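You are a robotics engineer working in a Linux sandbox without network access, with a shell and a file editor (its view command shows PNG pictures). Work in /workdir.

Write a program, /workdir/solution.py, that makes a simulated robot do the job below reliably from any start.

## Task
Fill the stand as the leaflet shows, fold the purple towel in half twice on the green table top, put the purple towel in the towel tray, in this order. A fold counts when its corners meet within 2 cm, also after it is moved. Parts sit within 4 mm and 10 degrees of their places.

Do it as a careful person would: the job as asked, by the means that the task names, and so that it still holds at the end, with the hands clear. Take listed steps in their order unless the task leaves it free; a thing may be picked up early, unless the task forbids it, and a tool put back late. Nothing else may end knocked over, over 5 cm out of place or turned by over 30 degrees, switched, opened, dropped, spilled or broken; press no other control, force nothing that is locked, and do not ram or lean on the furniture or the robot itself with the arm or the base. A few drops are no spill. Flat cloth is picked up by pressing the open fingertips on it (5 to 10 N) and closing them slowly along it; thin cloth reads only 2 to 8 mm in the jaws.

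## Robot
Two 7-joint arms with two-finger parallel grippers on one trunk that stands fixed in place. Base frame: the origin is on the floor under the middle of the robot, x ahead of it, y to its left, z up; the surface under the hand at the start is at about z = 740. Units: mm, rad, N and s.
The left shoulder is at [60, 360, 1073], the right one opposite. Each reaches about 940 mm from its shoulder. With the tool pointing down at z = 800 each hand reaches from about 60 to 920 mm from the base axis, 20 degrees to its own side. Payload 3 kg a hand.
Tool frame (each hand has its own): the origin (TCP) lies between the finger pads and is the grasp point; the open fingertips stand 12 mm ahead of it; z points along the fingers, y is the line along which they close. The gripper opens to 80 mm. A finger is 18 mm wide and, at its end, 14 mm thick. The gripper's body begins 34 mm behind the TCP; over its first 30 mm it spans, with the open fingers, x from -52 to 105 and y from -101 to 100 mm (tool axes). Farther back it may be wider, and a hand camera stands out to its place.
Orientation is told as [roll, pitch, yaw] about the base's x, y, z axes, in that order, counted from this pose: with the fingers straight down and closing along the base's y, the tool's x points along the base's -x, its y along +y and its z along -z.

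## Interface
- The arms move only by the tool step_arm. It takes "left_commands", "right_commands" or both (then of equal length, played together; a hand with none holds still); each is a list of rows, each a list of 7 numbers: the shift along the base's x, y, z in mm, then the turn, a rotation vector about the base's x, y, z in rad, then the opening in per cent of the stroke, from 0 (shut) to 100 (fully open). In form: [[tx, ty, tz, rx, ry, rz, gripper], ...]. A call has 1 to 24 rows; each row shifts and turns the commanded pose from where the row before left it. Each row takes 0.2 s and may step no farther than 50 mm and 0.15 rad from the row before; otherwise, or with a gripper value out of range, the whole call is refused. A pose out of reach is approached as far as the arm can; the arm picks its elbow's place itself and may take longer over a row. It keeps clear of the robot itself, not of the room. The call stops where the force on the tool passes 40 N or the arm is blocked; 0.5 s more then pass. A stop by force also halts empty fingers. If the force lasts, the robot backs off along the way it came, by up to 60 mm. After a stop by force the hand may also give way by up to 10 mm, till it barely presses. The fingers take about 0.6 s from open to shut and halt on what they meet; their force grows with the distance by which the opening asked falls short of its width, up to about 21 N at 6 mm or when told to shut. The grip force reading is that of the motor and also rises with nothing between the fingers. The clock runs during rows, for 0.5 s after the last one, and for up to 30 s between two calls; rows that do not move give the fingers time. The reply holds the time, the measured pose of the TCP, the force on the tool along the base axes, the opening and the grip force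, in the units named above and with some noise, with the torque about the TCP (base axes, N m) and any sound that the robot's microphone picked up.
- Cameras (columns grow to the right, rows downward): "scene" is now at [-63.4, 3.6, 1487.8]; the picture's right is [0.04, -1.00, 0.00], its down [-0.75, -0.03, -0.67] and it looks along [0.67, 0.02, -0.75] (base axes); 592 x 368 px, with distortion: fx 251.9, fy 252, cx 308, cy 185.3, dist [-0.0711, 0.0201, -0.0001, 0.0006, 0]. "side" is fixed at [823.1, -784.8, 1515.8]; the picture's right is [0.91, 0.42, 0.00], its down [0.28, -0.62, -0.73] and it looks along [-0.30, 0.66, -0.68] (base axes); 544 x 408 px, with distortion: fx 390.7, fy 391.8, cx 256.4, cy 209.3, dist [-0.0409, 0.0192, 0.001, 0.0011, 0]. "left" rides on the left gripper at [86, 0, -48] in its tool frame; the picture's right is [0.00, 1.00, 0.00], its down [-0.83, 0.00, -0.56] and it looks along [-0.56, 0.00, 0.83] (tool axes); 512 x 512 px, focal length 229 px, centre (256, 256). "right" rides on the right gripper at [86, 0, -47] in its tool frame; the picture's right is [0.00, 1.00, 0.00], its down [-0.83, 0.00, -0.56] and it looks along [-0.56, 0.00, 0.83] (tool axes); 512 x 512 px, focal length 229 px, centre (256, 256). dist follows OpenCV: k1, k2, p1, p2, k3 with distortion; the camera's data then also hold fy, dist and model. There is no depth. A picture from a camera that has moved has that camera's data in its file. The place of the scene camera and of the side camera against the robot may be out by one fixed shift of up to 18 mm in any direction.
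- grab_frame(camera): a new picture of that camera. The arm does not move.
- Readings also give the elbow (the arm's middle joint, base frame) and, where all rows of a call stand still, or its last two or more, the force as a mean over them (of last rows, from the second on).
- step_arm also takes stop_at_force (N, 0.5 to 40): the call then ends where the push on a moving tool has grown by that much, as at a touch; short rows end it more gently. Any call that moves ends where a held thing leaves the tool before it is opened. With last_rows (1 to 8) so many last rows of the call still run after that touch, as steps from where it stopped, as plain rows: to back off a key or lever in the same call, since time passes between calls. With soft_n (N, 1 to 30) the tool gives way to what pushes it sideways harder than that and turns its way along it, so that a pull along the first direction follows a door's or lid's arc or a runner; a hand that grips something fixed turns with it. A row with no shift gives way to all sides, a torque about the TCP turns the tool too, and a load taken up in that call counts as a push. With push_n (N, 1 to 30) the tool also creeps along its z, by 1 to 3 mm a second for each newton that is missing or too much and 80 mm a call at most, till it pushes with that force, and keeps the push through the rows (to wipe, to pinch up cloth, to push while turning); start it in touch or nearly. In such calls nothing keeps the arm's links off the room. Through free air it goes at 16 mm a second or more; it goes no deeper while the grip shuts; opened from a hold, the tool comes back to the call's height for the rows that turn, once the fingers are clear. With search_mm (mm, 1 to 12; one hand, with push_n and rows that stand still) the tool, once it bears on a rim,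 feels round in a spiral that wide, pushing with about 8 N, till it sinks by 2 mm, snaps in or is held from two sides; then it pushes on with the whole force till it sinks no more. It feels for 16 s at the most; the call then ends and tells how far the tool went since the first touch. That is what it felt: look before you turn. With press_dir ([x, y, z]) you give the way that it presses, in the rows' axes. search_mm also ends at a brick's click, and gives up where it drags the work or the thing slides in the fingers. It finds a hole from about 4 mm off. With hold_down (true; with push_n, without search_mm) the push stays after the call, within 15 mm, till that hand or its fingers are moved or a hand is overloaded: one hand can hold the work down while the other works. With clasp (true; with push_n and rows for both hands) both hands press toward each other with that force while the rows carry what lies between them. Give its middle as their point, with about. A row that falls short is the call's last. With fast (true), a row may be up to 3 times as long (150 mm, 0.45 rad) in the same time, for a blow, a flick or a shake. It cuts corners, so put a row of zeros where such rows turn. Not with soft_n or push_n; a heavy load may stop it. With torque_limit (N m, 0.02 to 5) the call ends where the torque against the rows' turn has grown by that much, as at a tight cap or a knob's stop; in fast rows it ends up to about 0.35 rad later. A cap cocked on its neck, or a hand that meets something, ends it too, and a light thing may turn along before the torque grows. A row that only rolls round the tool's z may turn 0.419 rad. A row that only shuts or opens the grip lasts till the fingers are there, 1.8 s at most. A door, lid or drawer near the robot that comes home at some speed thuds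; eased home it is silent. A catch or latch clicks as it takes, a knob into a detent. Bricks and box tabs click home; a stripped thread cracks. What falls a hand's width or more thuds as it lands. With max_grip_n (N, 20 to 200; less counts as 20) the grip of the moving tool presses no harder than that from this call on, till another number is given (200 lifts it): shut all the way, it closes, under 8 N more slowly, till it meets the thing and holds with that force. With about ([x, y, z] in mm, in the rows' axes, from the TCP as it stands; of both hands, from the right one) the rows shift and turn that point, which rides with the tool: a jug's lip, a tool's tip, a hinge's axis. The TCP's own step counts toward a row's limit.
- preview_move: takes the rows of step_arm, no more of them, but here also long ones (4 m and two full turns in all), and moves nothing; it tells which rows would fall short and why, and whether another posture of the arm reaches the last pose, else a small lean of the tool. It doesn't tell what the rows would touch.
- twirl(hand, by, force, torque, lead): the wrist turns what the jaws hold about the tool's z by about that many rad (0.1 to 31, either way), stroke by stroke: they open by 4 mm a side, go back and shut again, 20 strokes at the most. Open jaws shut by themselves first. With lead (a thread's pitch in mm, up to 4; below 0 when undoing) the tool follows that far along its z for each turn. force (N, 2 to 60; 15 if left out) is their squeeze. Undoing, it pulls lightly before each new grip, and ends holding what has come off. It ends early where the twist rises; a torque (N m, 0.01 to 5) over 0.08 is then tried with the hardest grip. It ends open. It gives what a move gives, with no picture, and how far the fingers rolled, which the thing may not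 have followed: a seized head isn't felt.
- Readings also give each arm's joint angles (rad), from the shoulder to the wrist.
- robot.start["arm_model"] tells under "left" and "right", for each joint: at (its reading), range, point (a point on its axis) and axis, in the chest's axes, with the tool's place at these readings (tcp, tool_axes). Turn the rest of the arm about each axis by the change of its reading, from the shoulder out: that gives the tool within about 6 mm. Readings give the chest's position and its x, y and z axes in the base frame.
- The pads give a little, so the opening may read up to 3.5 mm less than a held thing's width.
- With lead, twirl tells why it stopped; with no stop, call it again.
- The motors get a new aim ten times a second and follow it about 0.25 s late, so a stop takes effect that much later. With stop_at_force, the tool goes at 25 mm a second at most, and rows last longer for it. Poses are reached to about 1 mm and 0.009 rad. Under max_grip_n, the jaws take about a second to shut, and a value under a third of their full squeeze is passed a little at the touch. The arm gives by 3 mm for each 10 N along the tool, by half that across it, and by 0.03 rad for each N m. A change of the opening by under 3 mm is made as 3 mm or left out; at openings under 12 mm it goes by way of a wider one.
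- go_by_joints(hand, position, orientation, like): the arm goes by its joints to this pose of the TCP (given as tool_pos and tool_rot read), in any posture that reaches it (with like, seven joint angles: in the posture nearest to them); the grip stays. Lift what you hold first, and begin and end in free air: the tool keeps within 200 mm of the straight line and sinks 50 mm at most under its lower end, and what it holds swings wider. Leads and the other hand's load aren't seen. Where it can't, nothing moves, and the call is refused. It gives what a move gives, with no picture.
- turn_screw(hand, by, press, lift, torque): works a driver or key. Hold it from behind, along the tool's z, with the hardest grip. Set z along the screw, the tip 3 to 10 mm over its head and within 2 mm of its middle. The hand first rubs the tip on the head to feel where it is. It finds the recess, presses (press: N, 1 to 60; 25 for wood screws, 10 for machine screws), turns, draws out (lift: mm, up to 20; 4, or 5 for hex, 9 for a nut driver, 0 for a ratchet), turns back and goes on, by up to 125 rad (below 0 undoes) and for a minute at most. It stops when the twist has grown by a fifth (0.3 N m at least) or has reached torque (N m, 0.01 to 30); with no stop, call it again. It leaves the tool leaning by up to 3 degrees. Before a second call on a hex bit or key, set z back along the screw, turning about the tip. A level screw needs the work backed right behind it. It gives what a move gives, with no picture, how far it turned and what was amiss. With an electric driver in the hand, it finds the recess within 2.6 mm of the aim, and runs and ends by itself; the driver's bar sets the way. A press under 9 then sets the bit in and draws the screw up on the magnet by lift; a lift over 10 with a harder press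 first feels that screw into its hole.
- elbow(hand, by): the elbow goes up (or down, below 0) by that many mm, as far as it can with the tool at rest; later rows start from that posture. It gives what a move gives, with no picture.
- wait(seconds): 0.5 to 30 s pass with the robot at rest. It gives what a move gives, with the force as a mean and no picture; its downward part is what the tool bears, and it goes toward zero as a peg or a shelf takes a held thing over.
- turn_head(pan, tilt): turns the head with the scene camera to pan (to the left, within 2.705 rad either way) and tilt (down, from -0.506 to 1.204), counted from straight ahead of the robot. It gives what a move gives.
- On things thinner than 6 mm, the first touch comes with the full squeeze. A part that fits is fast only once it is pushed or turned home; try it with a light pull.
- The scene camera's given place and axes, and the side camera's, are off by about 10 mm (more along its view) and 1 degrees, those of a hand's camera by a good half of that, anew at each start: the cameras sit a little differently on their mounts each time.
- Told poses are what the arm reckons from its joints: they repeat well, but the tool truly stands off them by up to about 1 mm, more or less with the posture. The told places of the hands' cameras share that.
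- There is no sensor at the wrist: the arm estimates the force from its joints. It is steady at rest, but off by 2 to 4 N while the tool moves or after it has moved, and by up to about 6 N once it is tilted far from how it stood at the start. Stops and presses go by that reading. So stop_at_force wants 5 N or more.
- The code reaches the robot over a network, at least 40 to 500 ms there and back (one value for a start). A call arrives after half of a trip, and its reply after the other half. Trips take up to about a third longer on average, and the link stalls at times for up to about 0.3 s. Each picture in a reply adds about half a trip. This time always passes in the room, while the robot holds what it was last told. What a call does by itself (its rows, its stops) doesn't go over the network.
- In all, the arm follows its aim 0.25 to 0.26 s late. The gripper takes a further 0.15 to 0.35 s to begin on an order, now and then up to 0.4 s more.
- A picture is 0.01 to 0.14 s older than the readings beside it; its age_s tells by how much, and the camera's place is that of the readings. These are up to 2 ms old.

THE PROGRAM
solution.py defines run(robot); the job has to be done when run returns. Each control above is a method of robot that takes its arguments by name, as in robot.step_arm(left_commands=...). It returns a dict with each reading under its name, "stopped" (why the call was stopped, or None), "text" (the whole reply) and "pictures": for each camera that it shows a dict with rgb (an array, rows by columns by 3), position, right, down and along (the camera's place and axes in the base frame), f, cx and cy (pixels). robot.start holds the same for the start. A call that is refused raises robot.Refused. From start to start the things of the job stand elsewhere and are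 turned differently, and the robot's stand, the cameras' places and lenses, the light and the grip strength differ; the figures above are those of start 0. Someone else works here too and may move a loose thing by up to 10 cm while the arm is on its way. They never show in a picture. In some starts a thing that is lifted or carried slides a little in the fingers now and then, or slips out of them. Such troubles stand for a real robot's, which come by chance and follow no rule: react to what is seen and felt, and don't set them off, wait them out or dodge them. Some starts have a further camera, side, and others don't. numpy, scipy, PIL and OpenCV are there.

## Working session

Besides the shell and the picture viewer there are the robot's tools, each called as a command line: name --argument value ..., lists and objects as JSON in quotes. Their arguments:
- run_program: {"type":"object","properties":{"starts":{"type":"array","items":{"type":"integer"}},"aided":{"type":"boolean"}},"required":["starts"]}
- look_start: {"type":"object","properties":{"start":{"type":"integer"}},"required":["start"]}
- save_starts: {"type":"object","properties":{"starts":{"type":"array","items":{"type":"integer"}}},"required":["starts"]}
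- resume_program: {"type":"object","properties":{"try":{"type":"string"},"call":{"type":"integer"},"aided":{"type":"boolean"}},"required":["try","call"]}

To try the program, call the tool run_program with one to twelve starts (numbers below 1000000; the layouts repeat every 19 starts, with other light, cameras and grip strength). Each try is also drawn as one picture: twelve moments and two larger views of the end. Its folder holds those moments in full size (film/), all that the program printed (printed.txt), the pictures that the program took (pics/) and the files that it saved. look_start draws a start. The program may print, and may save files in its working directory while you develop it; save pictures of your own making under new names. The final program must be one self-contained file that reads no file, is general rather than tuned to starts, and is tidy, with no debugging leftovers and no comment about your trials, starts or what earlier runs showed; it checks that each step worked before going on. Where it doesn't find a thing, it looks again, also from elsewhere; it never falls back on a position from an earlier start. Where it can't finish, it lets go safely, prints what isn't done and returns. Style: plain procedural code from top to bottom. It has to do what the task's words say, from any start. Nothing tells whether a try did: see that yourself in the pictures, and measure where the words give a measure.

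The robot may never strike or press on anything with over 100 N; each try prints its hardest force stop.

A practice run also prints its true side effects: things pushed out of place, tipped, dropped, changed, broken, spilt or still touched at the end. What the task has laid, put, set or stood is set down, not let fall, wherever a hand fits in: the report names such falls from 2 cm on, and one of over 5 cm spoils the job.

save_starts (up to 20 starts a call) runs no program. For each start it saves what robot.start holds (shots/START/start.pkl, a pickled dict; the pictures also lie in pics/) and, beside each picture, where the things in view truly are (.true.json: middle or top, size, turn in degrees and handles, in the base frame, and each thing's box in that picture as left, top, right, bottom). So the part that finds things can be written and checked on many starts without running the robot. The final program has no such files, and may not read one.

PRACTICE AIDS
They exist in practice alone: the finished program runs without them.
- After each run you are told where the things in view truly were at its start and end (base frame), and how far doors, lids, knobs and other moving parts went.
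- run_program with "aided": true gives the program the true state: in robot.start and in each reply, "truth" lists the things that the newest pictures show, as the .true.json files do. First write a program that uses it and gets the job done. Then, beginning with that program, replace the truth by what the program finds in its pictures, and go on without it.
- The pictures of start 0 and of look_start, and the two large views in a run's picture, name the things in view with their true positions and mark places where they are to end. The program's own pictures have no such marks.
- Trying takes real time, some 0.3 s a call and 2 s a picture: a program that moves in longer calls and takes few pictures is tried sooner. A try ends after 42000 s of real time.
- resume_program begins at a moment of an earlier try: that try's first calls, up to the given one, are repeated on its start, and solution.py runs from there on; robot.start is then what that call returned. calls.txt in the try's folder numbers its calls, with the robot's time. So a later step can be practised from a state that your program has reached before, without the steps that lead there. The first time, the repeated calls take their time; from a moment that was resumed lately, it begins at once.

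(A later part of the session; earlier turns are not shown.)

View /workdir/v/all0.png

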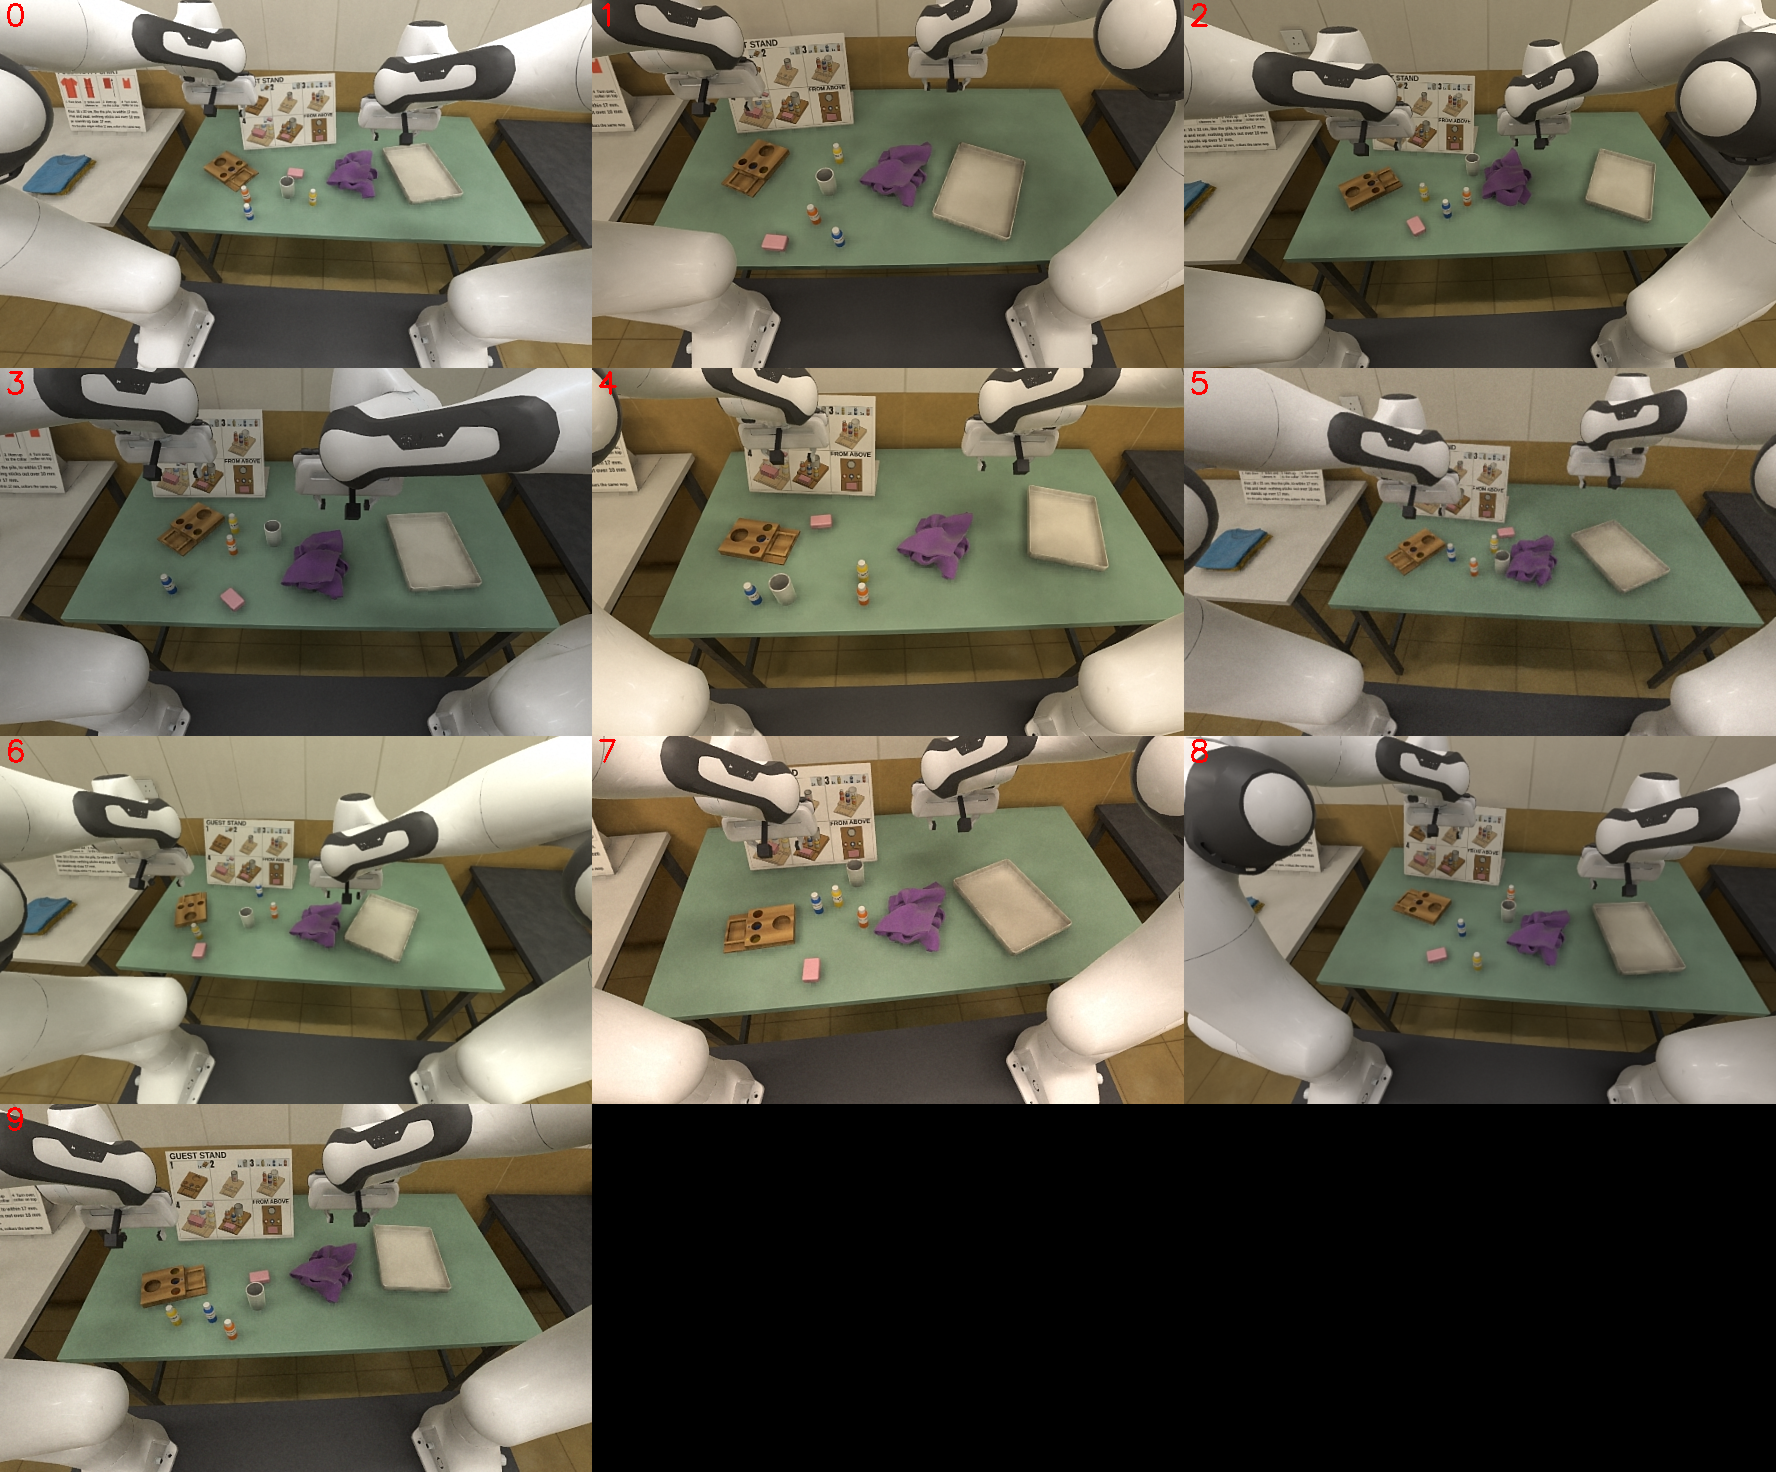

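View /workdir/v/all1.png

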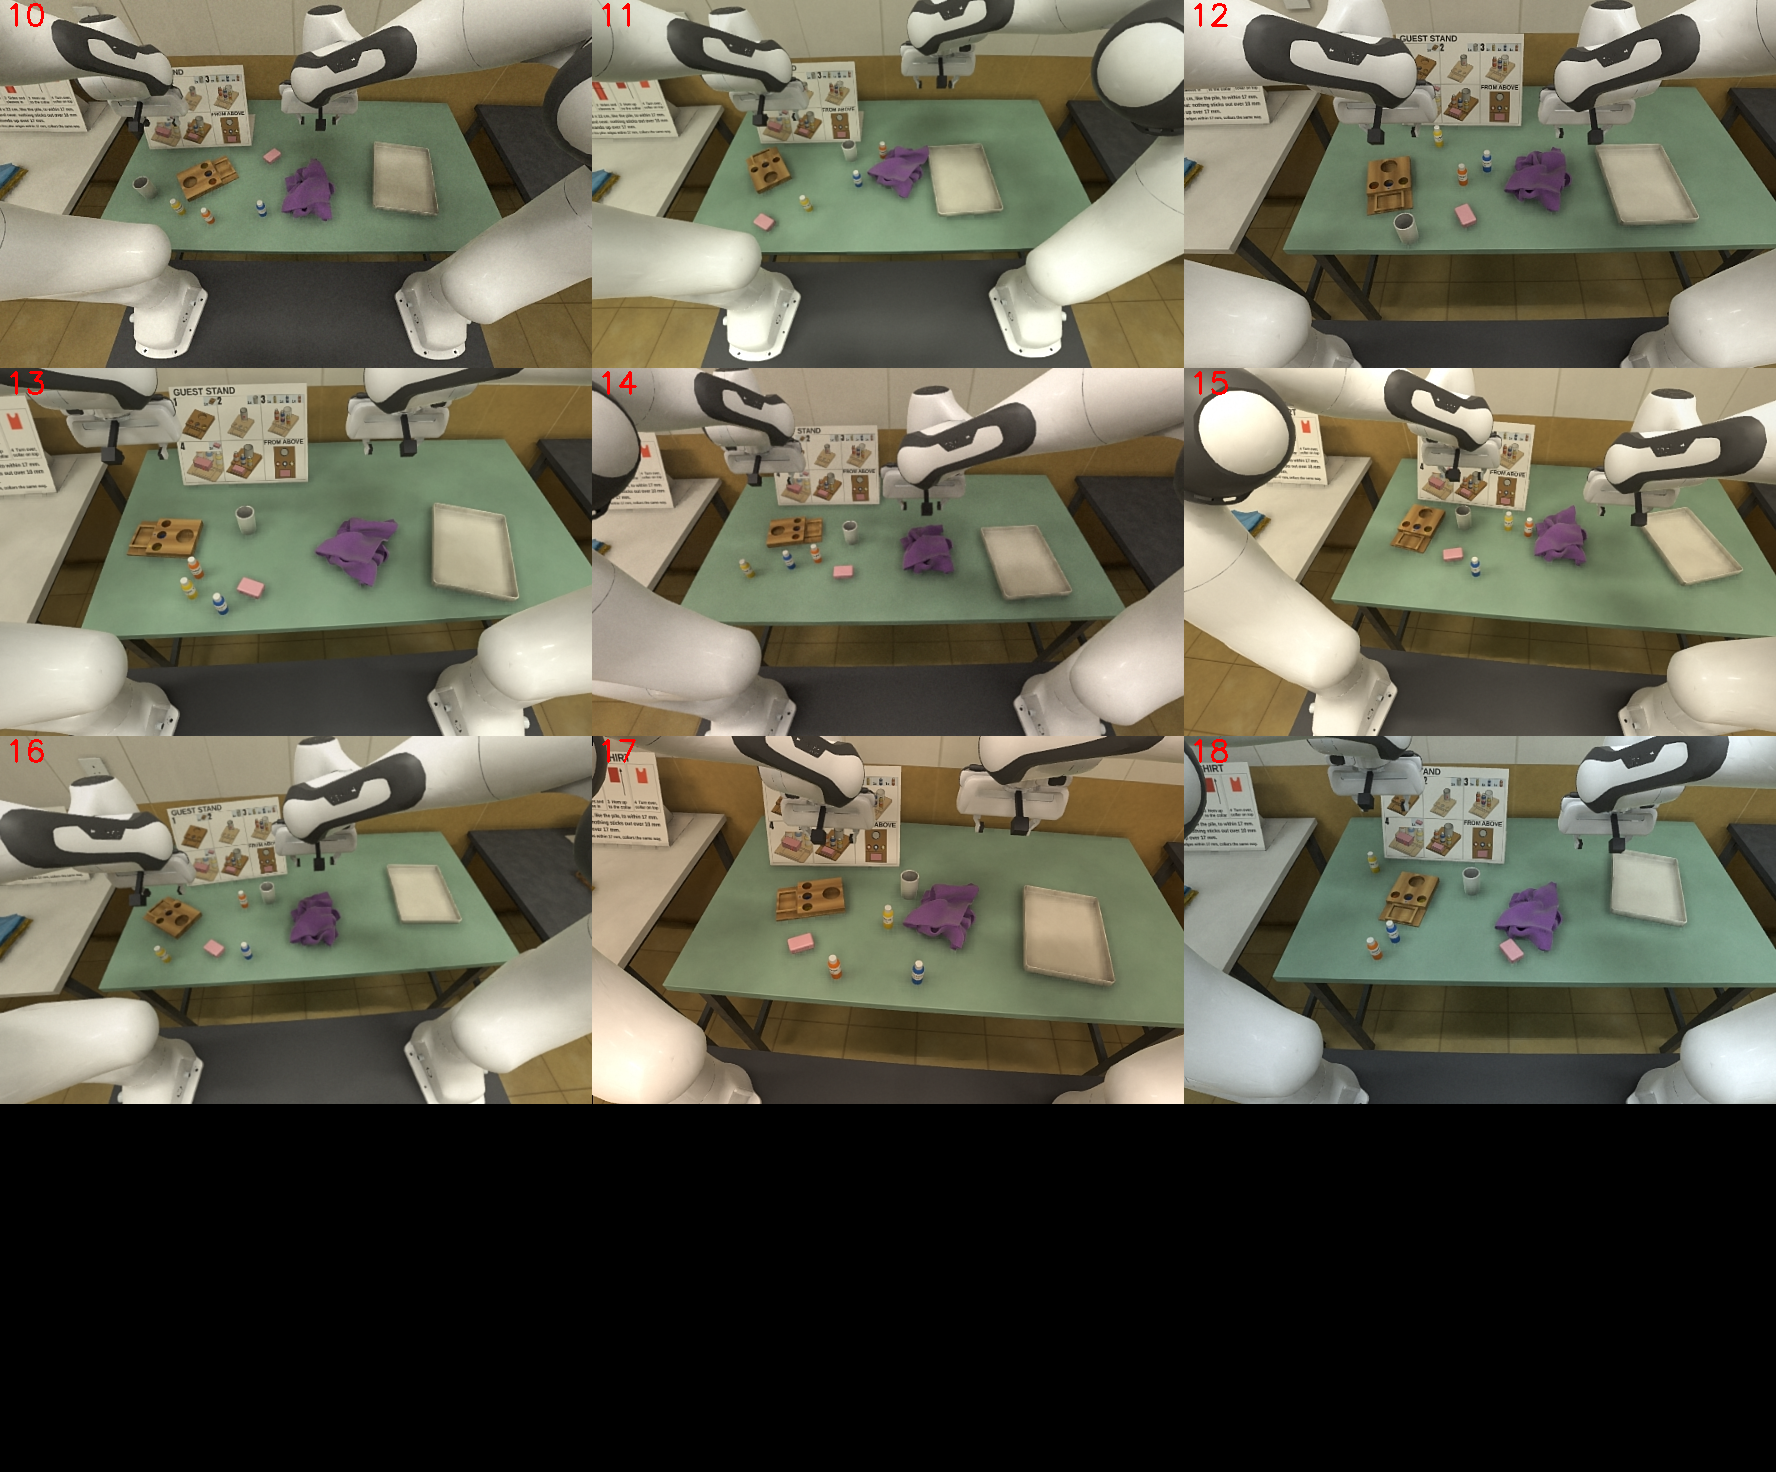

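```bash
cd /workdir; python3 -c "
import json,glob,pickle
for i in range(19):
    T={}
    for f in glob.glob(f'shots/{i}/pics/*.true.json'):
        for t in json.load(open(f))['things']:
            T[(t['name'],'top' in t)]=t
    s=pickle.load(open(f'shots/{i}/start.pkl','rb'))
    print('==',i,s['left_tool_pos'],s['right_tool_pos'],s['chest position'],s['head pan, tilt'])
    for k,t in sorted(T.items()):
        t={a:b for a,b in t.items() if a not in('box','name')}
        print('  ',k[0],*[b for b in t.values()])
"
```

```text
== 0 [546.8, 274.3, 1079.0] [481.3, -205.2, 1060.3] [0.2, 0.1, 1072.9] [0.035, 0.843]
   green table top [715.0, -100.0, 740.0] [1380.0, 720.0] -90.0
   guest beaker [516.0, 108.0, 778.0] [52.0, 51.0, 75.0] -171.0 0 [740.0, 815.0]
   guest soap [617.0, 87.0, 751.0] [64.0, 42.0, 22.0] 84.0 0 [740.0, 762.0]
   guest stand [621.0, 357.0, 751.0] [128.0, 195.0, 22.0] -34.0 0 [740.0, 762.0]
   guest stand leaflet [883.0, 141.0, 873.0] [420.0, 193.0, 265.0] -81.0 0 [740.0, 1005.0]
   purple towel [623.0, -148.0, 761.0] [[571.0, -39.0, 752.0], [518.0, -223.0, 743.0], [782.0, -231.0, 743.0], [706.0, -79.0, 743.0]] 800.0 [[509.0, -176.0, 743.0], [607.0, -242.0, 752.0], [782.0, -231.0, 743.0], [541.0, -181.0, 800.0]] 0.27
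   small bath foam bottle [402.0, 232.0, 778.0] [27.0, 27.0, 76.0] 41.0 0 [740.0, 816.0]
   small lotion bottle [478.0, 12.0, 778.0] [27.0, 27.0, 76.0] -44.0 0 [740.0, 816.0]
   small shampoo bottle [479.0, 258.0, 778.0] [27.0, 27.0, 76.0] 31.0 0 [740.0, 816.0]
   towel tray [656.0, -424.0, 752.0] [220.0, 300.0, 25.0] -77.0 0 [740.0, 765.0]
   towel tray [656.0, -424.0, 744.0] [214.0, 294.0] -77.0
== 1 [481.4, 384.6, 1032.1] [602.8, -149.3, 989.8] [-0.1, 0.1, 1073.0] [-0.014, 0.96]
   green table top [565.0, 0.0, 740.0] [1380.0, 720.0] -90.0
   guest beaker [437.0, 192.0, 778.0] [52.0, 51.0, 75.0] 94.0 0 [740.0, 815.0]
   guest soap [258.0, 316.0, 751.0] [64.0, 42.0, 22.0] -96.0 0 [740.0, 762.0]
   guest stand [527.0, 441.0, 751.0] [128.0, 195.0, 22.0] -114.0 0 [740.0, 762.0]
   guest stand leaflet [805.0, 355.0, 873.0] [420.0, 193.0, 265.0] -85.0 0 [740.0, 1005.0]
   purple towel [488.0, -20.0, 760.0] [[458.0, 98.0, 757.0], [367.0, -59.0, 748.0], [615.0, -130.0, 748.0], [585.0, 28.0, 743.0]] 804.0 [[371.0, -45.0, 743.0], [452.0, -91.0, 747.0], [630.0, -122.0, 743.0], [400.0, -33.0, 804.0]] 0.27
   small bath foam bottle [260.0, 142.0, 778.0] [27.0, 27.0, 76.0] -73.0 0 [740.0, 816.0]
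   small lotion bottle [553.0, 171.0, 778.0] [27.0, 27.0, 76.0] 123.0 0 [740.0, 816.0]
   small shampoo bottle [330.0, 216.0, 778.0] [27.0, 27.0, 76.0] 102.0 0 [740.0, 816.0]
   towel tray [429.0, -271.0, 752.0] [220.0, 300.0, 25.0] -113.0 0 [740.0, 765.0]
   towel tray [429.0, -271.0, 744.0] [214.0, 294.0] -113.0
== 2 [489.4, 243.3, 1045.6] [565.9, -166.0, 984.5] [0.1, -0.0, 1073.1] [-0.058, 0.838]
   green table top [715.0, -100.0, 740.0] [1380.0, 720.0] -90.0
   guest beaker [691.0, 15.0, 778.0] [52.0, 51.0, 75.0] -153.0 0 [740.0, 815.0]
   guest soap [444.0, 198.0, 751.0] [64.0, 42.0, 22.0] 31.0 0 [740.0, 762.0]
   guest stand [627.0, 390.0, 751.0] [128.0, 195.0, 22.0] 35.0 0 [740.0, 762.0]
   purple towel [632.0, -106.0, 763.0] [[553.0, -20.0, 759.0], [521.0, -160.0, 743.0], [787.0, -149.0, 759.0], [701.0, -29.0, 743.0]] 794.0 [[521.0, -160.0, 743.0], [632.0, -199.0, 767.0], [789.0, -146.0, 743.0], [570.0, -166.0, 793.0]] 0.26
   small bath foam bottle [491.0, 101.0, 778.0] [27.0, 27.0, 76.0] -105.0 0 [740.0, 816.0]
   small lotion bottle [565.0, 182.0, 778.0] [27.0, 27.0, 76.0] -109.0 0 [740.0, 816.0]
   small shampoo bottle [539.0, 35.0, 778.0] [27.0, 27.0, 76.0] -157.0 0 [740.0, 816.0]
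   towel tray [603.0, -534.0, 752.0] [220.0, 300.0, 25.0] -117.0 0 [740.0, 765.0]
   towel tray [603.0, -534.0, 744.0] [214.0, 294.0] -117.0
== 3 [503.0, 310.3, 1077.1] [405.1, -64.9, 1076.1] [-0.0, -0.0, 1072.8] [0.007, 0.894]
   green table top [665.0, 0.0, 740.0] [1380.0, 720.0] -90.0
   guest beaker [588.0, 121.0, 778.0] [52.0, 51.0, 75.0] 5.0 0 [740.0, 815.0]
   guest soap [364.0, 218.0, 751.0] [64.0, 42.0, 22.0] 47.0 0 [740.0, 762.0]
   guest stand [636.0, 405.0, 751.0] [128.0, 195.0, 22.0] -123.0 0 [740.0, 762.0]
   purple towel [483.0, -21.0, 760.0] [[422.0, 86.0, 746.0], [377.0, -86.0, 758.0], [644.0, -97.0, 743.0], [620.0, -8.0, 745.0]] 803.0 [[375.0, -73.0, 743.0], [466.0, -100.0, 746.0], [644.0, -97.0, 743.0], [399.0, -55.0, 803.0]] 0.29
   small bath foam bottle [394.0, 401.0, 778.0] [27.0, 27.0, 76.0] 163.0 0 [740.0, 816.0]
   small lotion bottle [632.0, 255.0, 778.0] [27.0, 27.0, 76.0] 24.0 0 [740.0, 816.0]
   small shampoo bottle [541.0, 246.0, 778.0] [27.0, 27.0, 76.0] 103.0 0 [740.0, 816.0]
   towel tray [562.0, -380.0, 744.0] [214.0, 294.0] -84.0
== 4 [640.0, 241.1, 991.4] [567.5, -258.9, 1015.2] [0.0, -0.1, 1072.9] [-0.038, 0.92]
   green table top [665.0, -100.0, 740.0] [1380.0, 720.0] -90.0
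   guest beaker [391.0, 271.0, 778.0] [52.0, 51.0, 75.0] 52.0 0 [740.0, 815.0]
   guest soap [648.0, 208.0, 751.0] [64.0, 42.0, 22.0] -84.0 0 [740.0, 762.0]
   guest stand [578.0, 378.0, 751.0] [128.0, 195.0, 22.0] -13.0 0 [740.0, 762.0]
   guest stand leaflet [878.0, 249.0, 873.0] [420.0, 193.0, 265.0] -94.0 0 [740.0, 1005.0]
   purple towel [554.0, -137.0, 761.0] [[530.0, -18.0, 760.0], [429.0, -164.0, 750.0], [671.0, -251.0, 750.0], [655.0, -96.0, 743.0]] 802.0 [[435.0, -151.0, 743.0], [514.0, -206.0, 749.0], [685.0, -244.0, 743.0], [466.0, -152.0, 802.0]] 0.26
   small bath foam bottle [383.0, 347.0, 778.0] [27.0, 27.0, 76.0] -101.0 0 [740.0, 816.0]
   small lotion bottle [444.0, 75.0, 778.0] [27.0, 27.0, 76.0] 68.0 0 [740.0, 816.0]
   small shampoo bottle [376.0, 72.0, 778.0] [27.0, 27.0, 76.0] 101.0 0 [740.0, 816.0]
   towel tray [618.0, -536.0, 752.0] [220.0, 300.0, 25.0] -106.0 0 [740.0, 765.0]
   towel tray [618.0, -536.0, 744.0] [214.0, 294.0] -106.0
== 5 [508.2, 241.3, 1046.5] [641.5, -241.5, 1059.2] [-0.0, -0.0, 1073.1] [0.056, 0.81]
   green table top [765.0, -100.0, 740.0] [1380.0, 720.0] -90.0
   guest beaker [573.0, 32.0, 778.0] [52.0, 51.0, 75.0] -73.0 0 [740.0, 815.0]
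   guest soap [759.0, 23.0, 751.0] [64.0, 42.0, 22.0] -76.0 0 [740.0, 762.0]
   guest stand [643.0, 361.0, 751.0] [128.0, 195.0, 22.0] -130.0 0 [740.0, 762.0]
   purple towel [608.0, -73.0, 761.0] [[537.0, 16.0, 758.0], [529.0, -133.0, 754.0], [764.0, -139.0, 743.0], [691.0, -2.0, 743.0]] 805.0 [[505.0, -95.0, 743.0], [595.0, -151.0, 747.0], [764.0, -139.0, 743.0], [532.0, -111.0, 805.0]] 0.25
   small bath foam bottle [614.0, 216.0, 778.0] [27.0, 27.0, 76.0] 81.0 0 [740.0, 816.0]
   small lotion bottle [667.0, 65.0, 778.0] [27.0, 27.0, 76.0] -18.0 0 [740.0, 816.0]
   small shampoo bottle [551.0, 128.0, 778.0] [27.0, 27.0, 76.0] -109.0 0 [740.0, 816.0]
   towel tray [668.0, -394.0, 752.0] [220.0, 300.0, 25.0] -63.0 0 [740.0, 765.0]
   towel tray [668.0, -394.0, 744.0] [214.0, 294.0] -63.0
== 6 [446.4, 448.4, 1064.5] [480.3, -70.7, 1013.7] [0.1, -0.0, 1073.0] [0.058, 0.848]
   green table top [715.0, 50.0, 740.0] [1380.0, 720.0] -90.0
   guest beaker [582.0, 288.0, 778.0] [52.0, 51.0, 75.0] -163.0 0 [740.0, 815.0]
   guest soap [429.0, 442.0, 751.0] [64.0, 42.0, 22.0] -175.0 0 [740.0, 762.0]
   guest stand [654.0, 565.0, 751.0] [128.0, 195.0, 22.0] 111.0 0 [740.0, 762.0]
   purple towel [590.0, 2.0, 761.0] [[537.0, 114.0, 756.0], [479.0, -52.0, 756.0], [727.0, -84.0, 748.0], [675.0, 69.0, 743.0]] 801.0 [[482.0, -41.0, 743.0], [569.0, -79.0, 749.0], [741.0, -75.0, 743.0], [504.0, -30.0, 801.0]] 0.26
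   small bath foam bottle [763.0, 279.0, 778.0] [27.0, 27.0, 76.0] 1.0 0 [740.0, 816.0]
   small lotion bottle [501.0, 472.0, 778.0] [27.0, 27.0, 76.0] -7.0 0 [740.0, 816.0]
   small shampoo bottle [635.0, 189.0, 778.0] [27.0, 27.0, 76.0] 136.0 0 [740.0, 816.0]
   towel tray [606.0, -257.0, 752.0] [220.0, 300.0, 25.0] -115.0 0 [740.0, 765.0]
   towel tray [606.0, -257.0, 744.0] [214.0, 294.0] -115.0
== 7 [547.4, 212.0, 986.3] [571.5, -210.1, 999.9] [0.1, -0.1, 1072.9] [-0.108, 0.937]
   green table top [615.0, -100.0, 740.0] [1380.0, 720.0] -90.0
   guest beaker [642.0, 44.0, 778.0] [52.0, 51.0, 75.0] 149.0 0 [740.0, 815.0]
   guest soap [336.0, 172.0, 751.0] [64.0, 42.0, 22.0] -2.0 0 [740.0, 762.0]
   guest stand [486.0, 325.0, 751.0] [128.0, 195.0, 22.0] -177.0 0 [740.0, 762.0]
   guest stand leaflet [826.0, 183.0, 873.0] [420.0, 193.0, 265.0] -90.0 0 [740.0, 1005.0]
   purple towel [474.0, -114.0, 760.0] [[434.0, 2.0, 761.0], [358.0, -164.0, 748.0], [600.0, -213.0, 744.0], [565.0, -53.0, 743.0]] 803.0 [[361.0, -149.0, 743.0], [448.0, -188.0, 748.0], [615.0, -205.0, 743.0], [388.0, -136.0, 803.0]] 0.27
   small bath foam bottle [537.0, 160.0, 778.0] [27.0, 27.0, 76.0] -161.0 0 [740.0, 816.0]
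   small lotion bottle [557.0, 103.0, 778.0] [27.0, 27.0, 76.0] 53.0 0 [740.0, 816.0]
   small shampoo bottle [474.0, 31.0, 778.0] [27.0, 27.0, 76.0] -89.0 0 [740.0, 816.0]
   towel tray [498.0, -409.0, 752.0] [220.0, 300.0, 25.0] -69.0 0 [740.0, 765.0]
   towel tray [498.0, -409.0, 744.0] [214.0, 294.0] -69.0
== 8 [656.8, 209.6, 1053.5] [508.7, -270.8, 1012.3] [-0.1, -0.1, 1073.1] [0.079, 0.86]
   green table top [665.0, -100.0, 740.0] [1380.0, 720.0] -90.0
   guest beaker [607.0, 0.0, 778.0] [52.0, 51.0, 75.0] 20.0 0 [740.0, 815.0]
   guest soap [418.0, 226.0, 751.0] [64.0, 42.0, 22.0] -68.0 0 [740.0, 762.0]
   guest stand [643.0, 337.0, 751.0] [128.0, 195.0, 22.0] 160.0 0 [740.0, 762.0]
   guest stand leaflet [900.0, 245.0, 873.0] [420.0, 193.0, 265.0] -96.0 0 [740.0, 1005.0]
   purple towel [528.0, -115.0, 760.0] [[488.0, -2.0, 759.0], [407.0, -157.0, 755.0], [666.0, -224.0, 743.0], [622.0, -58.0, 743.0]] 799.0 [[413.0, -144.0, 743.0], [502.0, -189.0, 747.0], [666.0, -224.0, 743.0], [442.0, -147.0, 795.0]] 0.27
   small bath foam bottle [520.0, 157.0, 778.0] [27.0, 27.0, 76.0] 169.0 0 [740.0, 816.0]
   small lotion bottle [391.0, 87.0, 778.0] [27.0, 27.0, 76.0] -9.0 0 [740.0, 816.0]
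   small shampoo bottle [703.0, -7.0, 778.0] [27.0, 27.0, 76.0] 166.0 0 [740.0, 816.0]
   towel tray [556.0, -452.0, 752.0] [220.0, 300.0, 25.0] -82.0 0 [740.0, 765.0]
   towel tray [556.0, -452.0, 744.0] [214.0, 294.0] -82.0
== 9 [467.8, 348.6, 1015.9] [500.9, -145.5, 1027.9] [-0.2, -0.2, 1073.0] [-0.068, 0.89]
   green table top [665.0, -50.0, 740.0] [1380.0, 720.0] -90.0
   guest beaker [459.0, 104.0, 778.0] [52.0, 51.0, 75.0] -139.0 0 [740.0, 815.0]
   guest soap [557.0, 102.0, 751.0] [64.0, 42.0, 22.0] 100.0 0 [740.0, 762.0]
   guest stand [543.0, 373.0, 751.0] [128.0, 195.0, 22.0] 14.0 0 [740.0, 762.0]
   guest stand leaflet [849.0, 197.0, 873.0] [420.0, 193.0, 265.0] -90.0 0 [740.0, 1005.0]
   purple towel [574.0, -115.0, 762.0] [[560.0, 5.0, 761.0], [449.0, -124.0, 754.0], [708.0, -229.0, 744.0], [708.0, -229.0, 744.0]] 800.0 [[454.0, -118.0, 743.0], [528.0, -180.0, 748.0], [708.0, -229.0, 744.0], [483.0, -126.0, 799.0]] 0.25
   small bath foam bottle [409.0, 234.0, 778.0] [27.0, 27.0, 76.0] 176.0 0 [740.0, 816.0]
   small lotion bottle [403.0, 336.0, 778.0] [27.0, 27.0, 76.0] -15.0 0 [740.0, 816.0]
   small shampoo bottle [352.0, 170.0, 778.0] [27.0, 27.0, 76.0] -153.0 0 [740.0, 816.0]
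   towel tray [636.0, -410.0, 752.0] [220.0, 300.0, 25.0] -95.0 0 [740.0, 765.0]
   towel tray [636.0, -410.0, 744.0] [214.0, 294.0] -95.0
== 10 [490.1, 421.2, 997.2] [483.2, -44.7, 1012.5] [0.0, -0.0, 1072.9] [-0.003, 0.972]
   green table top [565.0, 0.0, 740.0] [1380.0, 720.0] -90.0
   guest beaker [399.0, 549.0, 778.0] [52.0, 51.0, 75.0] 111.0 0 [740.0, 815.0]
   guest soap [571.0, 122.0, 751.0] [64.0, 42.0, 22.0] -43.0 0 [740.0, 762.0]
   guest stand [473.0, 354.0, 751.0] [128.0, 195.0, 22.0] 34.0 0 [740.0, 762.0]
   guest stand leaflet [718.0, 426.0, 873.0] [420.0, 193.0, 265.0] -87.0 0 [740.0, 1005.0]
   purple towel [402.0, -19.0, 762.0] [[323.0, 69.0, 755.0], [298.0, -96.0, 762.0], [566.0, -50.0, 743.0], [552.0, -27.0, 755.0]] 797.0 [[298.0, -80.0, 743.0], [398.0, -110.0, 767.0], [566.0, -50.0, 743.0], [342.0, -89.0, 781.0]] 0.26
   small bath foam bottle [326.0, 134.0, 778.0] [27.0, 27.0, 76.0] 83.0 0 [740.0, 816.0]
   small lotion bottle [328.0, 414.0, 778.0] [27.0, 27.0, 76.0] 42.0 0 [740.0, 816.0]
   small shampoo bottle [297.0, 307.0, 778.0] [27.0, 27.0, 76.0] -72.0 0 [740.0, 816.0]
   towel tray [478.0, -371.0, 752.0] [220.0, 300.0, 25.0] -99.0 0 [740.0, 765.0]
   towel tray [478.0, -371.0, 744.0] [214.0, 294.0] -99.0
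== 11 [505.6, 331.5, 1012.2] [586.8, -127.7, 1056.5] [-0.1, -0.1, 1072.9] [-0.009, 0.958]
   green table top [565.0, 0.0, 740.0] [1380.0, 720.0] -90.0
   guest beaker [577.0, 168.0, 778.0] [52.0, 51.0, 75.0] 138.0 0 [740.0, 815.0]
   guest soap [293.0, 432.0, 751.0] [64.0, 42.0, 22.0] 61.0 0 [740.0, 762.0]
   guest stand [526.0, 491.0, 751.0] [128.0, 195.0, 22.0] 123.0 0 [740.0, 762.0]
   guest stand leaflet [757.0, 350.0, 873.0] [420.0, 193.0, 265.0] -90.0 0 [740.0, 1005.0]
   purple towel [505.0, -19.0, 762.0] [[490.0, 100.0, 757.0], [384.0, -44.0, 744.0], [620.0, -130.0, 753.0], [609.0, 16.0, 743.0]] 801.0 [[388.0, -28.0, 743.0], [464.0, -88.0, 747.0], [631.0, -124.0, 743.0], [415.0, -30.0, 801.0]] 0.27
   small bath foam bottle [447.0, 130.0, 778.0] [27.0, 27.0, 76.0] 0.0 0 [740.0, 816.0]
   small lotion bottle [349.0, 294.0, 778.0] [27.0, 27.0, 76.0] 117.0 0 [740.0, 816.0]
   small shampoo bottle [579.0, 44.0, 778.0] [27.0, 27.0, 76.0] 18.0 0 [740.0, 816.0]
   towel tray [466.0, -246.0, 752.0] [220.0, 300.0, 25.0] -87.0 0 [740.0, 765.0]
   towel tray [466.0, -246.0, 744.0] [214.0, 294.0] -87.0
== 12 [470.4, 206.6, 1027.1] [498.1, -208.7, 996.9] [0.1, -0.0, 1073.1] [-0.016, 0.871]
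   green table top [715.0, -150.0, 740.0] [1380.0, 720.0] -90.0
   guest beaker [383.0, 213.0, 778.0] [52.0, 51.0, 75.0] 125.0 0 [740.0, 815.0]
   guest soap [444.0, 67.0, 751.0] [64.0, 42.0, 22.0] -154.0 0 [740.0, 762.0]
   guest stand [561.0, 299.0, 751.0] [128.0, 195.0, 22.0] -79.0 0 [740.0, 762.0]
   purple towel [576.0, -147.0, 760.0] [[527.0, -43.0, 758.0], [455.0, -188.0, 752.0], [712.0, -233.0, 743.0], [673.0, -88.0, 743.0]] 796.0 [[460.0, -173.0, 743.0], [541.0, -231.0, 763.0], [712.0, -233.0, 743.0], [488.0, -190.0, 784.0]] 0.26
   small bath foam bottle [625.0, 8.0, 778.0] [27.0, 27.0, 76.0] 130.0 0 [740.0, 816.0]
   small lotion bottle [741.0, 168.0, 778.0] [27.0, 27.0, 76.0] 42.0 0 [740.0, 816.0]
   small shampoo bottle [571.0, 80.0, 778.0] [27.0, 27.0, 76.0] -26.0 0 [740.0, 816.0]
   towel tray [561.0, -456.0, 752.0] [220.0, 300.0, 25.0] -88.0 0 [740.0, 765.0]
   towel tray [561.0, -456.0, 744.0] [214.0, 294.0] -88.0
== 13 [504.8, 319.3, 1067.5] [515.3, -211.6, 1051.7] [-0.1, -0.2, 1073.1] [-0.054, 0.939]
   green table top [615.0, -150.0, 740.0] [1380.0, 720.0] -90.0
   guest beaker [565.0, 142.0, 778.0] [52.0, 51.0, 75.0] 73.0 0 [740.0, 815.0]
   guest soap [356.0, 124.0, 751.0] [64.0, 42.0, 22.0] -114.0 0 [740.0, 762.0]
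   guest stand [540.0, 385.0, 751.0] [128.0, 195.0, 22.0] 173.0 0 [740.0, 762.0]
   purple towel [470.0, -171.0, 761.0] [[459.0, -50.0, 756.0], [342.0, -191.0, 749.0], [562.0, -302.0, 748.0], [575.0, -148.0, 743.0]] 803.0 [[352.0, -160.0, 743.0], [419.0, -235.0, 749.0], [578.0, -300.0, 743.0], [381.0, -175.0, 803.0]] 0.26
   small bath foam bottle [301.0, 193.0, 778.0] [27.0, 27.0, 76.0] 175.0 0 [740.0, 816.0]
   small lotion bottle [349.0, 278.0, 778.0] [27.0, 27.0, 76.0] 148.0 0 [740.0, 816.0]
   small shampoo bottle [410.0, 269.0, 778.0] [27.0, 27.0, 76.0] 180.0 0 [740.0, 816.0]
   towel tray [449.0, -499.0, 752.0] [220.0, 300.0, 25.0] -107.0 0 [740.0, 765.0]
   towel tray [449.0, -499.0, 744.0] [214.0, 294.0] -107.0
== 14 [580.9, 360.1, 1032.5] [482.6, -50.5, 1017.5] [0.0, -0.0, 1073.1] [-0.014, 0.876]
   green table top [665.0, 0.0, 740.0] [1380.0, 720.0] -90.0
   guest beaker [618.0, 178.0, 778.0] [52.0, 51.0, 75.0] 121.0 0 [740.0, 815.0]
   guest soap [467.0, 192.0, 751.0] [64.0, 42.0, 22.0] -87.0 0 [740.0, 762.0]
   guest stand [663.0, 394.0, 751.0] [128.0, 195.0, 22.0] 8.0 0 [740.0, 762.0]
   guest stand leaflet [916.0, 295.0, 873.0] [420.0, 193.0, 265.0] -90.0 0 [740.0, 1005.0]
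   purple towel [556.0, -87.0, 761.0] [[613.0, 4.0, 746.0], [475.0, -8.0, 744.0], [466.0, -172.0, 749.0], [688.0, -157.0, 744.0]] 795.0 [[461.0, -153.0, 743.0], [559.0, -178.0, 764.0], [688.0, -157.0, 744.0], [501.0, -161.0, 786.0]] 0.26
   small bath foam bottle [500.0, 374.0, 778.0] [27.0, 27.0, 76.0] -17.0 0 [740.0, 816.0]
   small lotion bottle [465.0, 505.0, 778.0] [27.0, 27.0, 76.0] -40.0 0 [740.0, 816.0]
   small shampoo bottle [525.0, 288.0, 778.0] [27.0, 27.0, 76.0] -18.0 0 [740.0, 816.0]
   towel tray [512.0, -415.0, 744.0] [214.0, 294.0] -87.0
== 15 [563.4, 158.5, 1016.3] [460.3, -246.7, 1010.4] [-0.2, -0.1, 1072.9] [0.082, 0.878]
   green table top [665.0, -150.0, 740.0] [1380.0, 720.0] -90.0
   guest beaker [634.0, 189.0, 778.0] [52.0, 51.0, 75.0] 41.0 0 [740.0, 815.0]
   guest soap [491.0, 204.0, 751.0] [64.0, 42.0, 22.0] 105.0 0 [740.0, 762.0]
   guest stand [602.0, 351.0, 751.0] [128.0, 195.0, 22.0] -101.0 0 [740.0, 762.0]
   guest stand leaflet [838.0, 179.0, 873.0] [420.0, 193.0, 265.0] -94.0 0 [740.0, 1005.0]
   purple towel [592.0, -145.0, 762.0] [[656.0, -63.0, 747.0], [513.0, -63.0, 747.0], [496.0, -225.0, 758.0], [737.0, -203.0, 753.0]] 800.0 [[489.0, -209.0, 743.0], [591.0, -234.0, 766.0], [743.0, -191.0, 743.0], [532.0, -211.0, 798.0]] 0.25
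   small bath foam bottle [431.0, 120.0, 778.0] [27.0, 27.0, 76.0] 130.0 0 [740.0, 816.0]
   small lotion bottle [634.0, 33.0, 778.0] [27.0, 27.0, 76.0] -171.0 0 [740.0, 816.0]
   small shampoo bottle [612.0, -38.0, 778.0] [27.0, 27.0, 76.0] -111.0 0 [740.0, 816.0]
   towel tray [613.0, -576.0, 752.0] [220.0, 300.0, 25.0] -72.0 0 [740.0, 765.0]
   towel tray [613.0, -576.0, 744.0] [214.0, 294.0] -72.0
== 16 [428.8, 339.6, 1018.3] [480.6, -60.4, 1042.7] [-0.3, -0.1, 1072.9] [-0.063, 0.925]
   green table top [665.0, -50.0, 740.0] [1380.0, 720.0] -90.0
   guest beaker [628.0, 104.0, 778.0] [52.0, 51.0, 75.0] 12.0 0 [740.0, 815.0]
   guest soap [415.0, 284.0, 751.0] [64.0, 42.0, 22.0] 54.0 0 [740.0, 762.0]
   guest stand [574.0, 473.0, 751.0] [128.0, 195.0, 22.0] 146.0 0 [740.0, 762.0]
   purple towel [497.0, -61.0, 762.0] [[623.0, -32.0, 743.0], [419.0, 25.0, 758.0], [404.0, -114.0, 748.0], [653.0, -125.0, 743.0]] 802.0 [[399.0, -107.0, 743.0], [506.0, -156.0, 762.0], [653.0, -125.0, 743.0], [432.0, -110.0, 802.0]] 0.27
   small bath foam bottle [383.0, 168.0, 778.0] [27.0, 27.0, 76.0] 1.0 0 [740.0, 816.0]
   small lotion bottle [388.0, 444.0, 778.0] [27.0, 27.0, 76.0] -44.0 0 [740.0, 816.0]
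   small shampoo bottle [607.0, 198.0, 778.0] [27.0, 27.0, 76.0] 25.0 0 [740.0, 816.0]
   towel tray [613.0, -491.0, 744.0] [214.0, 294.0] -94.0
== 17 [577.8, 193.8, 994.6] [539.7, -174.4, 1071.6] [0.0, -0.0, 1073.1] [0.066, 0.881]
   green table top [665.0, -100.0, 740.0] [1380.0, 720.0] -90.0
   guest beaker [657.0, 11.0, 778.0] [52.0, 51.0, 75.0] -55.0 0 [740.0, 815.0]
   guest soap [444.0, 282.0, 751.0] [64.0, 42.0, 22.0] 116.0 0 [740.0, 762.0]
   guest stand [606.0, 298.0, 751.0] [128.0, 195.0, 22.0] -165.0 0 [740.0, 762.0]
   guest stand leaflet [859.0, 264.0, 873.0] [420.0, 193.0, 265.0] -86.0 0 [740.0, 1005.0]
   purple towel [577.0, -92.0, 761.0] [[531.0, 20.0, 754.0], [459.0, -134.0, 757.0], [707.0, -189.0, 749.0], [671.0, -40.0, 743.0]] 806.0 [[462.0, -123.0, 743.0], [548.0, -165.0, 747.0], [721.0, -181.0, 743.0], [494.0, -120.0, 806.0]] 0.25
   small bath foam bottle [366.0, -25.0, 778.0] [27.0, 27.0, 76.0] -20.0 0 [740.0, 816.0]
   small lotion bottle [532.0, 61.0, 778.0] [27.0, 27.0, 76.0] -33.0 0 [740.0, 816.0]
   small shampoo bottle [365.0, 174.0, 778.0] [27.0, 27.0, 76.0] -34.0 0 [740.0, 816.0]
   towel tray [544.0, -424.0, 752.0] [220.0, 300.0, 25.0] -99.0 0 [740.0, 765.0]
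   towel tray [544.0, -424.0, 744.0] [214.0, 294.0] -99.0
== 18 [610.1, 269.0, 1077.2] [541.9, -227.1, 1028.1] [-0.1, 0.1, 1073.1] [0.003, 0.873]
   green table top [715.0, -100.0, 740.0] [1380.0, 720.0] -90.0
   guest beaker [671.0, 82.0, 778.0] [52.0, 51.0, 75.0] 99.0 0 [740.0, 815.0]
   guest soap [433.0, -36.0, 751.0] [64.0, 42.0, 22.0] -146.0 0 [740.0, 762.0]
   guest stand [626.0, 273.0, 751.0] [128.0, 195.0, 22.0] -102.0 0 [740.0, 762.0]
   guest stand leaflet [907.0, 183.0, 873.0] [420.0, 193.0, 265.0] -94.0 0 [740.0, 1005.0]
   purple towel [557.0, -100.0, 760.0] [[510.0, 6.0, 758.0], [436.0, -141.0, 747.0], [704.0, -191.0, 743.0], [706.0, -174.0, 743.0]] 795.0 [[440.0, -125.0, 743.0], [525.0, -172.0, 747.0], [704.0, -191.0, 743.0], [471.0, -142.0, 788.0]] 0.26
   small bath foam bottle [473.0, 289.0, 778.0] [27.0, 27.0, 76.0] -102.0 0 [740.0, 816.0]
   small lotion bottle [761.0, 415.0, 778.0] [27.0, 27.0, 76.0] -51.0 0 [740.0, 816.0]
   small shampoo bottle [416.0, 327.0, 778.0] [27.0, 27.0, 76.0] 62.0 0 [740.0, 816.0]
   towel tray [698.0, -479.0, 752.0] [220.0, 300.0, 25.0] -104.0 0 [740.0, 765.0]
   towel tray [698.0, -479.0, 744.0] [214.0, 294.0] -104.0
```

```bash
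cd /workdir; cat > lib0.py <<'EOF'
import numpy as np, cv2, time, os, pickle
from scipy.spatial.transform import Rotation as Rot
R0=np.diag([-1.,1,-1])
S={}
def rot(r=0,p=0,y=0): return Rot.from_euler('xyz',[r,p,y]).as_matrix()@R0
def pose(h): 
    s=S['last']; return np.array(s[h+'_tool_pos'],float), rot(*s[h+'_tool_rot'])
def rows_to(p0,Ra,p1,Rb,g,step=45,turn=.14):
    rv=Rot.from_matrix(Rb@Ra.T).as_rotvec(); d=np.array(p1,float)-p0
    n=int(max(1,np.ceil(np.linalg.norm(d)/step),np.ceil(np.linalg.norm(rv)/turn)))
    return [[*(d/n),*(rv/n),g] for _ in range(n)]
def move(h,p,R,g=100,step=45,**k):
    p0,Ra=pose(h); rows=rows_to(p0,Ra,p,R,g,step)
    for i in range(0,len(rows),24):
        S['last']=S['robot'].step_arm(**{h+'_commands':[[float(x) for x in r] for r in rows[i:i+24]]},**k)
        if S['last']['stopped']: break
    r=S['last']
    print(h,'->',np.round(p,1),r[h+'_tool_pos'],r[h+'_tool_rot'],r[h+'_contact_force'],r[h+'_finger_gap'],r['stopped'],r['t'],list(r.get('pictures',{})))
    return r
def grab(c):
    r=S['robot'].grab_frame(camera=c); return r
EOF
cat lib0.py > solution.py; cat >> solution.py <<'EOF'
def run(robot):
    S['robot']=robot; S['last']=robot.start
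    print(os.getcwd(), os.listdir('.'), os.path.exists('/workdir/lib0.py'), os.cpu_count())
    print([x for x in dir(robot) if not x.startswith('_')])
    T={t['name']:t for t in robot.start['truth']['things']} if isinstance(robot.start['truth'],dict) else {t['name']:t for t in robot.start['truth']}
    print(T.keys())
    L=np.array(T['guest stand leaflet']['centre'])
    r=move('right',[480,-400,1060],rot())
    print(r['text']); print(r.keys())
    move('left',[L[0]-170,L[1],980],rot(0,-0.45,0))
    r=grab('left'); print(r['text'], r.keys())
    for dy in (110,0,-110):
      for dz in (0,-80):
        move('left',[L[0]-100+dz*0.5,L[1]+dy,980+dz],rot(0,-0.45,0))
        grab('left')
    c=np.array(T['guest stand']['centre'])
    move('left',[c[0],c[1],950],rot(0,0,0)); grab('left')
    move('left',[c[0]-60,c[1],900],rot(0,0.55,0)); grab('left')
    move('left',[c[0],c[1],850],rot(0,0,0)); grab('left')
    for n in ('guest beaker','small shampoo bottle','guest soap'):
        c=np.array(T[n]['centre'])
        move('left',[c[0]-20,c[1],870],rot(0,0,0)); grab('left')
    grab('scene')
EOF
```

```text
(no output)
```

run_program --starts '[0]' --aided true

```text
start 0: the program ran to its end; ended at 26 s after 28 calls; force stops 0; side effects: none; picture: runs/002_start0/film.png
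truly, at the start (base frame, mm): guest stand middle [621.0, 357.0, 751.0], turned -34.0 degrees; guest beaker middle [516.0, 108.0, 778.0], turned -171.0 degrees; small shampoo bottle middle [479.0, 258.0, 778.0], turned 31.0 degrees; small bath foam bottle middle [402.0, 232.0, 778.0], turned 41.0 degrees; small lotion bottle middle [478.0, 12.0, 778.0], turned -44.0 degrees; guest soap middle [617.0, 87.0, 751.0], turned 84.0 degrees; purple towel middle [623.0, -148.0, 761.0], its own corners [[509.0, -176.0, 743.0], [607.0, -242.0, 752.0], [782.0, -231.0, 743.0], [541.0, -181.0, 800.0]], 27% lying open; green table top top [715.0, -100.0, 740.0], turned -90.0 degrees; towel tray top [656.0, -424.0, 744.0], turned -77.0 degrees; towel tray middle [656.0, -424.0, 752.0], turned -77.0 degrees; guest stand leaflet middle [883.0, 141.0, 873.0], turned -81.0 degrees
truly, at the end (base frame, mm): guest stand middle [621.0, 357.0, 751.0], turned -34.0 degrees; guest beaker middle [516.0, 108.0, 778.0], turned -171.0 degrees; small shampoo bottle middle [479.0, 258.0, 778.0], turned 31.0 degrees; small bath foam bottle middle [402.0, 232.0, 778.0], turned 41.0 degrees; small lotion bottle middle [478.0, 12.0, 778.0], turned -44.0 degrees; guest soap middle [617.0, 87.0, 751.0], turned 84.0 degrees; purple towel middle [623.0, -148.0, 761.0], its own corners [[509.0, -176.0, 743.0], [607.0, -242.0, 752.0], [782.0, -231.0, 743.0], [541.0, -181.0, 800.0]], 27% lying open; green table top top [715.0, -100.0, 740.0], turned -90.0 degrees; towel tray top [656.0, -424.0, 744.0], turned -77.0 degrees; guest stand leaflet middle [883.0, 141.0, 873.0], turned -81.0 degrees; towel tray middle [656.0, -424.0, 752.0], turned -77.0 degrees
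.1
left_joint angles: [0.112, -0.164, 0.061, 2.236, 0.01, 1.07, 0.166]
left_elbow: [88.8, 352.0, 1398.0]
right_tool_pos: [480.0, -401.1, 1059.8]
right_tool_rot: [0.001, 0.004, 0.004]
right_contact_force: [-1.7, 2.2, 1.0]
right_wrist_torque: [-0.29, -0.06, 0.1]
right_finger_gap: 80.0
right_grasp_force: 0.0
right_joint angles: [0.01, -0.367, -0.103, 2.485, -0.04, 1.025, -0.068]
right_elbow: [23.0, -368.9, 1397.0]
right joints allow a turn about the tool's z of: [2.269, -4.363]
chest position: [0.2, 0.3, 1072.9]
chest axes: [[1.0, -0.0001, 0.0], [0.0001, 1.0, -0.0002], [0.0, 0.0002, 1.0]]
head pan, tilt: [0.035, 0.843]
dict_keys(['stopped', 'text', 't', 'left_tool_pos', 'left_tool_rot', 'left_contact_force', 'left_wrist_torque', 'left_finger_gap', 'left_grasp_force', 'left_joint angles', 'left_elbow', 'right_tool_pos', 'right_tool_rot', 'right_contact_force', 'right_wrist_torque', 'right_finger_gap', 'right_grasp_force', 'right_joint angles', 'right_elbow', "right joints allow a turn about the tool's z of", 'chest position', 'chest axes', 'head pan, tilt', 'truth', 'pictures'])
left -> [713. 141. 980.] [713.0, 140.2, 980.7] [-0.002, -0.447, 0.004] [0.5, 0.6, 2.4] 80.0 None 3.5 []
taken dict_keys(['stopped', 'text', 'taken', 'truth', 'pictures'])
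left -> [783. 251. 980.] [782.8, 251.5, 979.6] [-0.002, -0.449, -0.002] [1.4, 0.6, 0.9] 80.0 None 5.0 []
left -> [743. 251. 900.] [742.7, 251.6, 900.3] [-0.002, -0.454, 0.002] [1.7, 0.6, 2.6] 80.0 None 6.4 []
left -> [783. 141. 980.] [783.4, 140.9, 979.0] [0.009, -0.448, -0.003] [0.6, -0.7, -0.8] 80.0 None 8.1 []
left -> [743. 141. 900.] [742.7, 140.9, 900.9] [-0.005, -0.454, 0.002] [1.4, -1.4, 2.3] 80.0 None 9.4 []
left -> [783.  31. 980.] [782.8, 31.6, 979.4] [0.0, -0.443, 0.002] [0.7, 0.9, 4.6] 80.0 None 11.1 []
left -> [743.  31. 900.] [742.9, 30.4, 900.9] [-0.003, -0.459, 0.0] [1.4, -0.5, 2.9] 80.0 None 12.4 []
left -> [621. 357. 950.] [621.9, 356.9, 948.8] [0.002, 0.005, -0.005] [0.5, 0.1, 1.7] 80.0 None 15.1 []
left -> [561. 357. 900.] [560.8, 356.3, 900.7] [-0.005, 0.55, -0.004] [0.4, 1.6, 1.1] 80.0 None 17.0 []
left -> [621. 357. 850.] [621.4, 357.6, 849.5] [0.004, 0.002, 0.003] [1.0, 1.3, 1.2] 80.0 None 18.8 []
left -> [496. 108. 870.] [496.0, 107.3, 869.9] [0.0, -0.005, -0.002] [2.4, 2.0, 2.3] 80.0 None 21.1 []
left -> [459. 258. 870.] [459.2, 258.0, 870.0] [0.002, 0.004, 0.005] [0.3, 1.5, 0.5] 80.0 None 23.6 []
left -> [597.  87. 870.] [597.9, 85.4, 870.3] [0.0, 0.0, 0.0] [1.6, 0.0, 1.1] 80.0 None 25.5 []
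```

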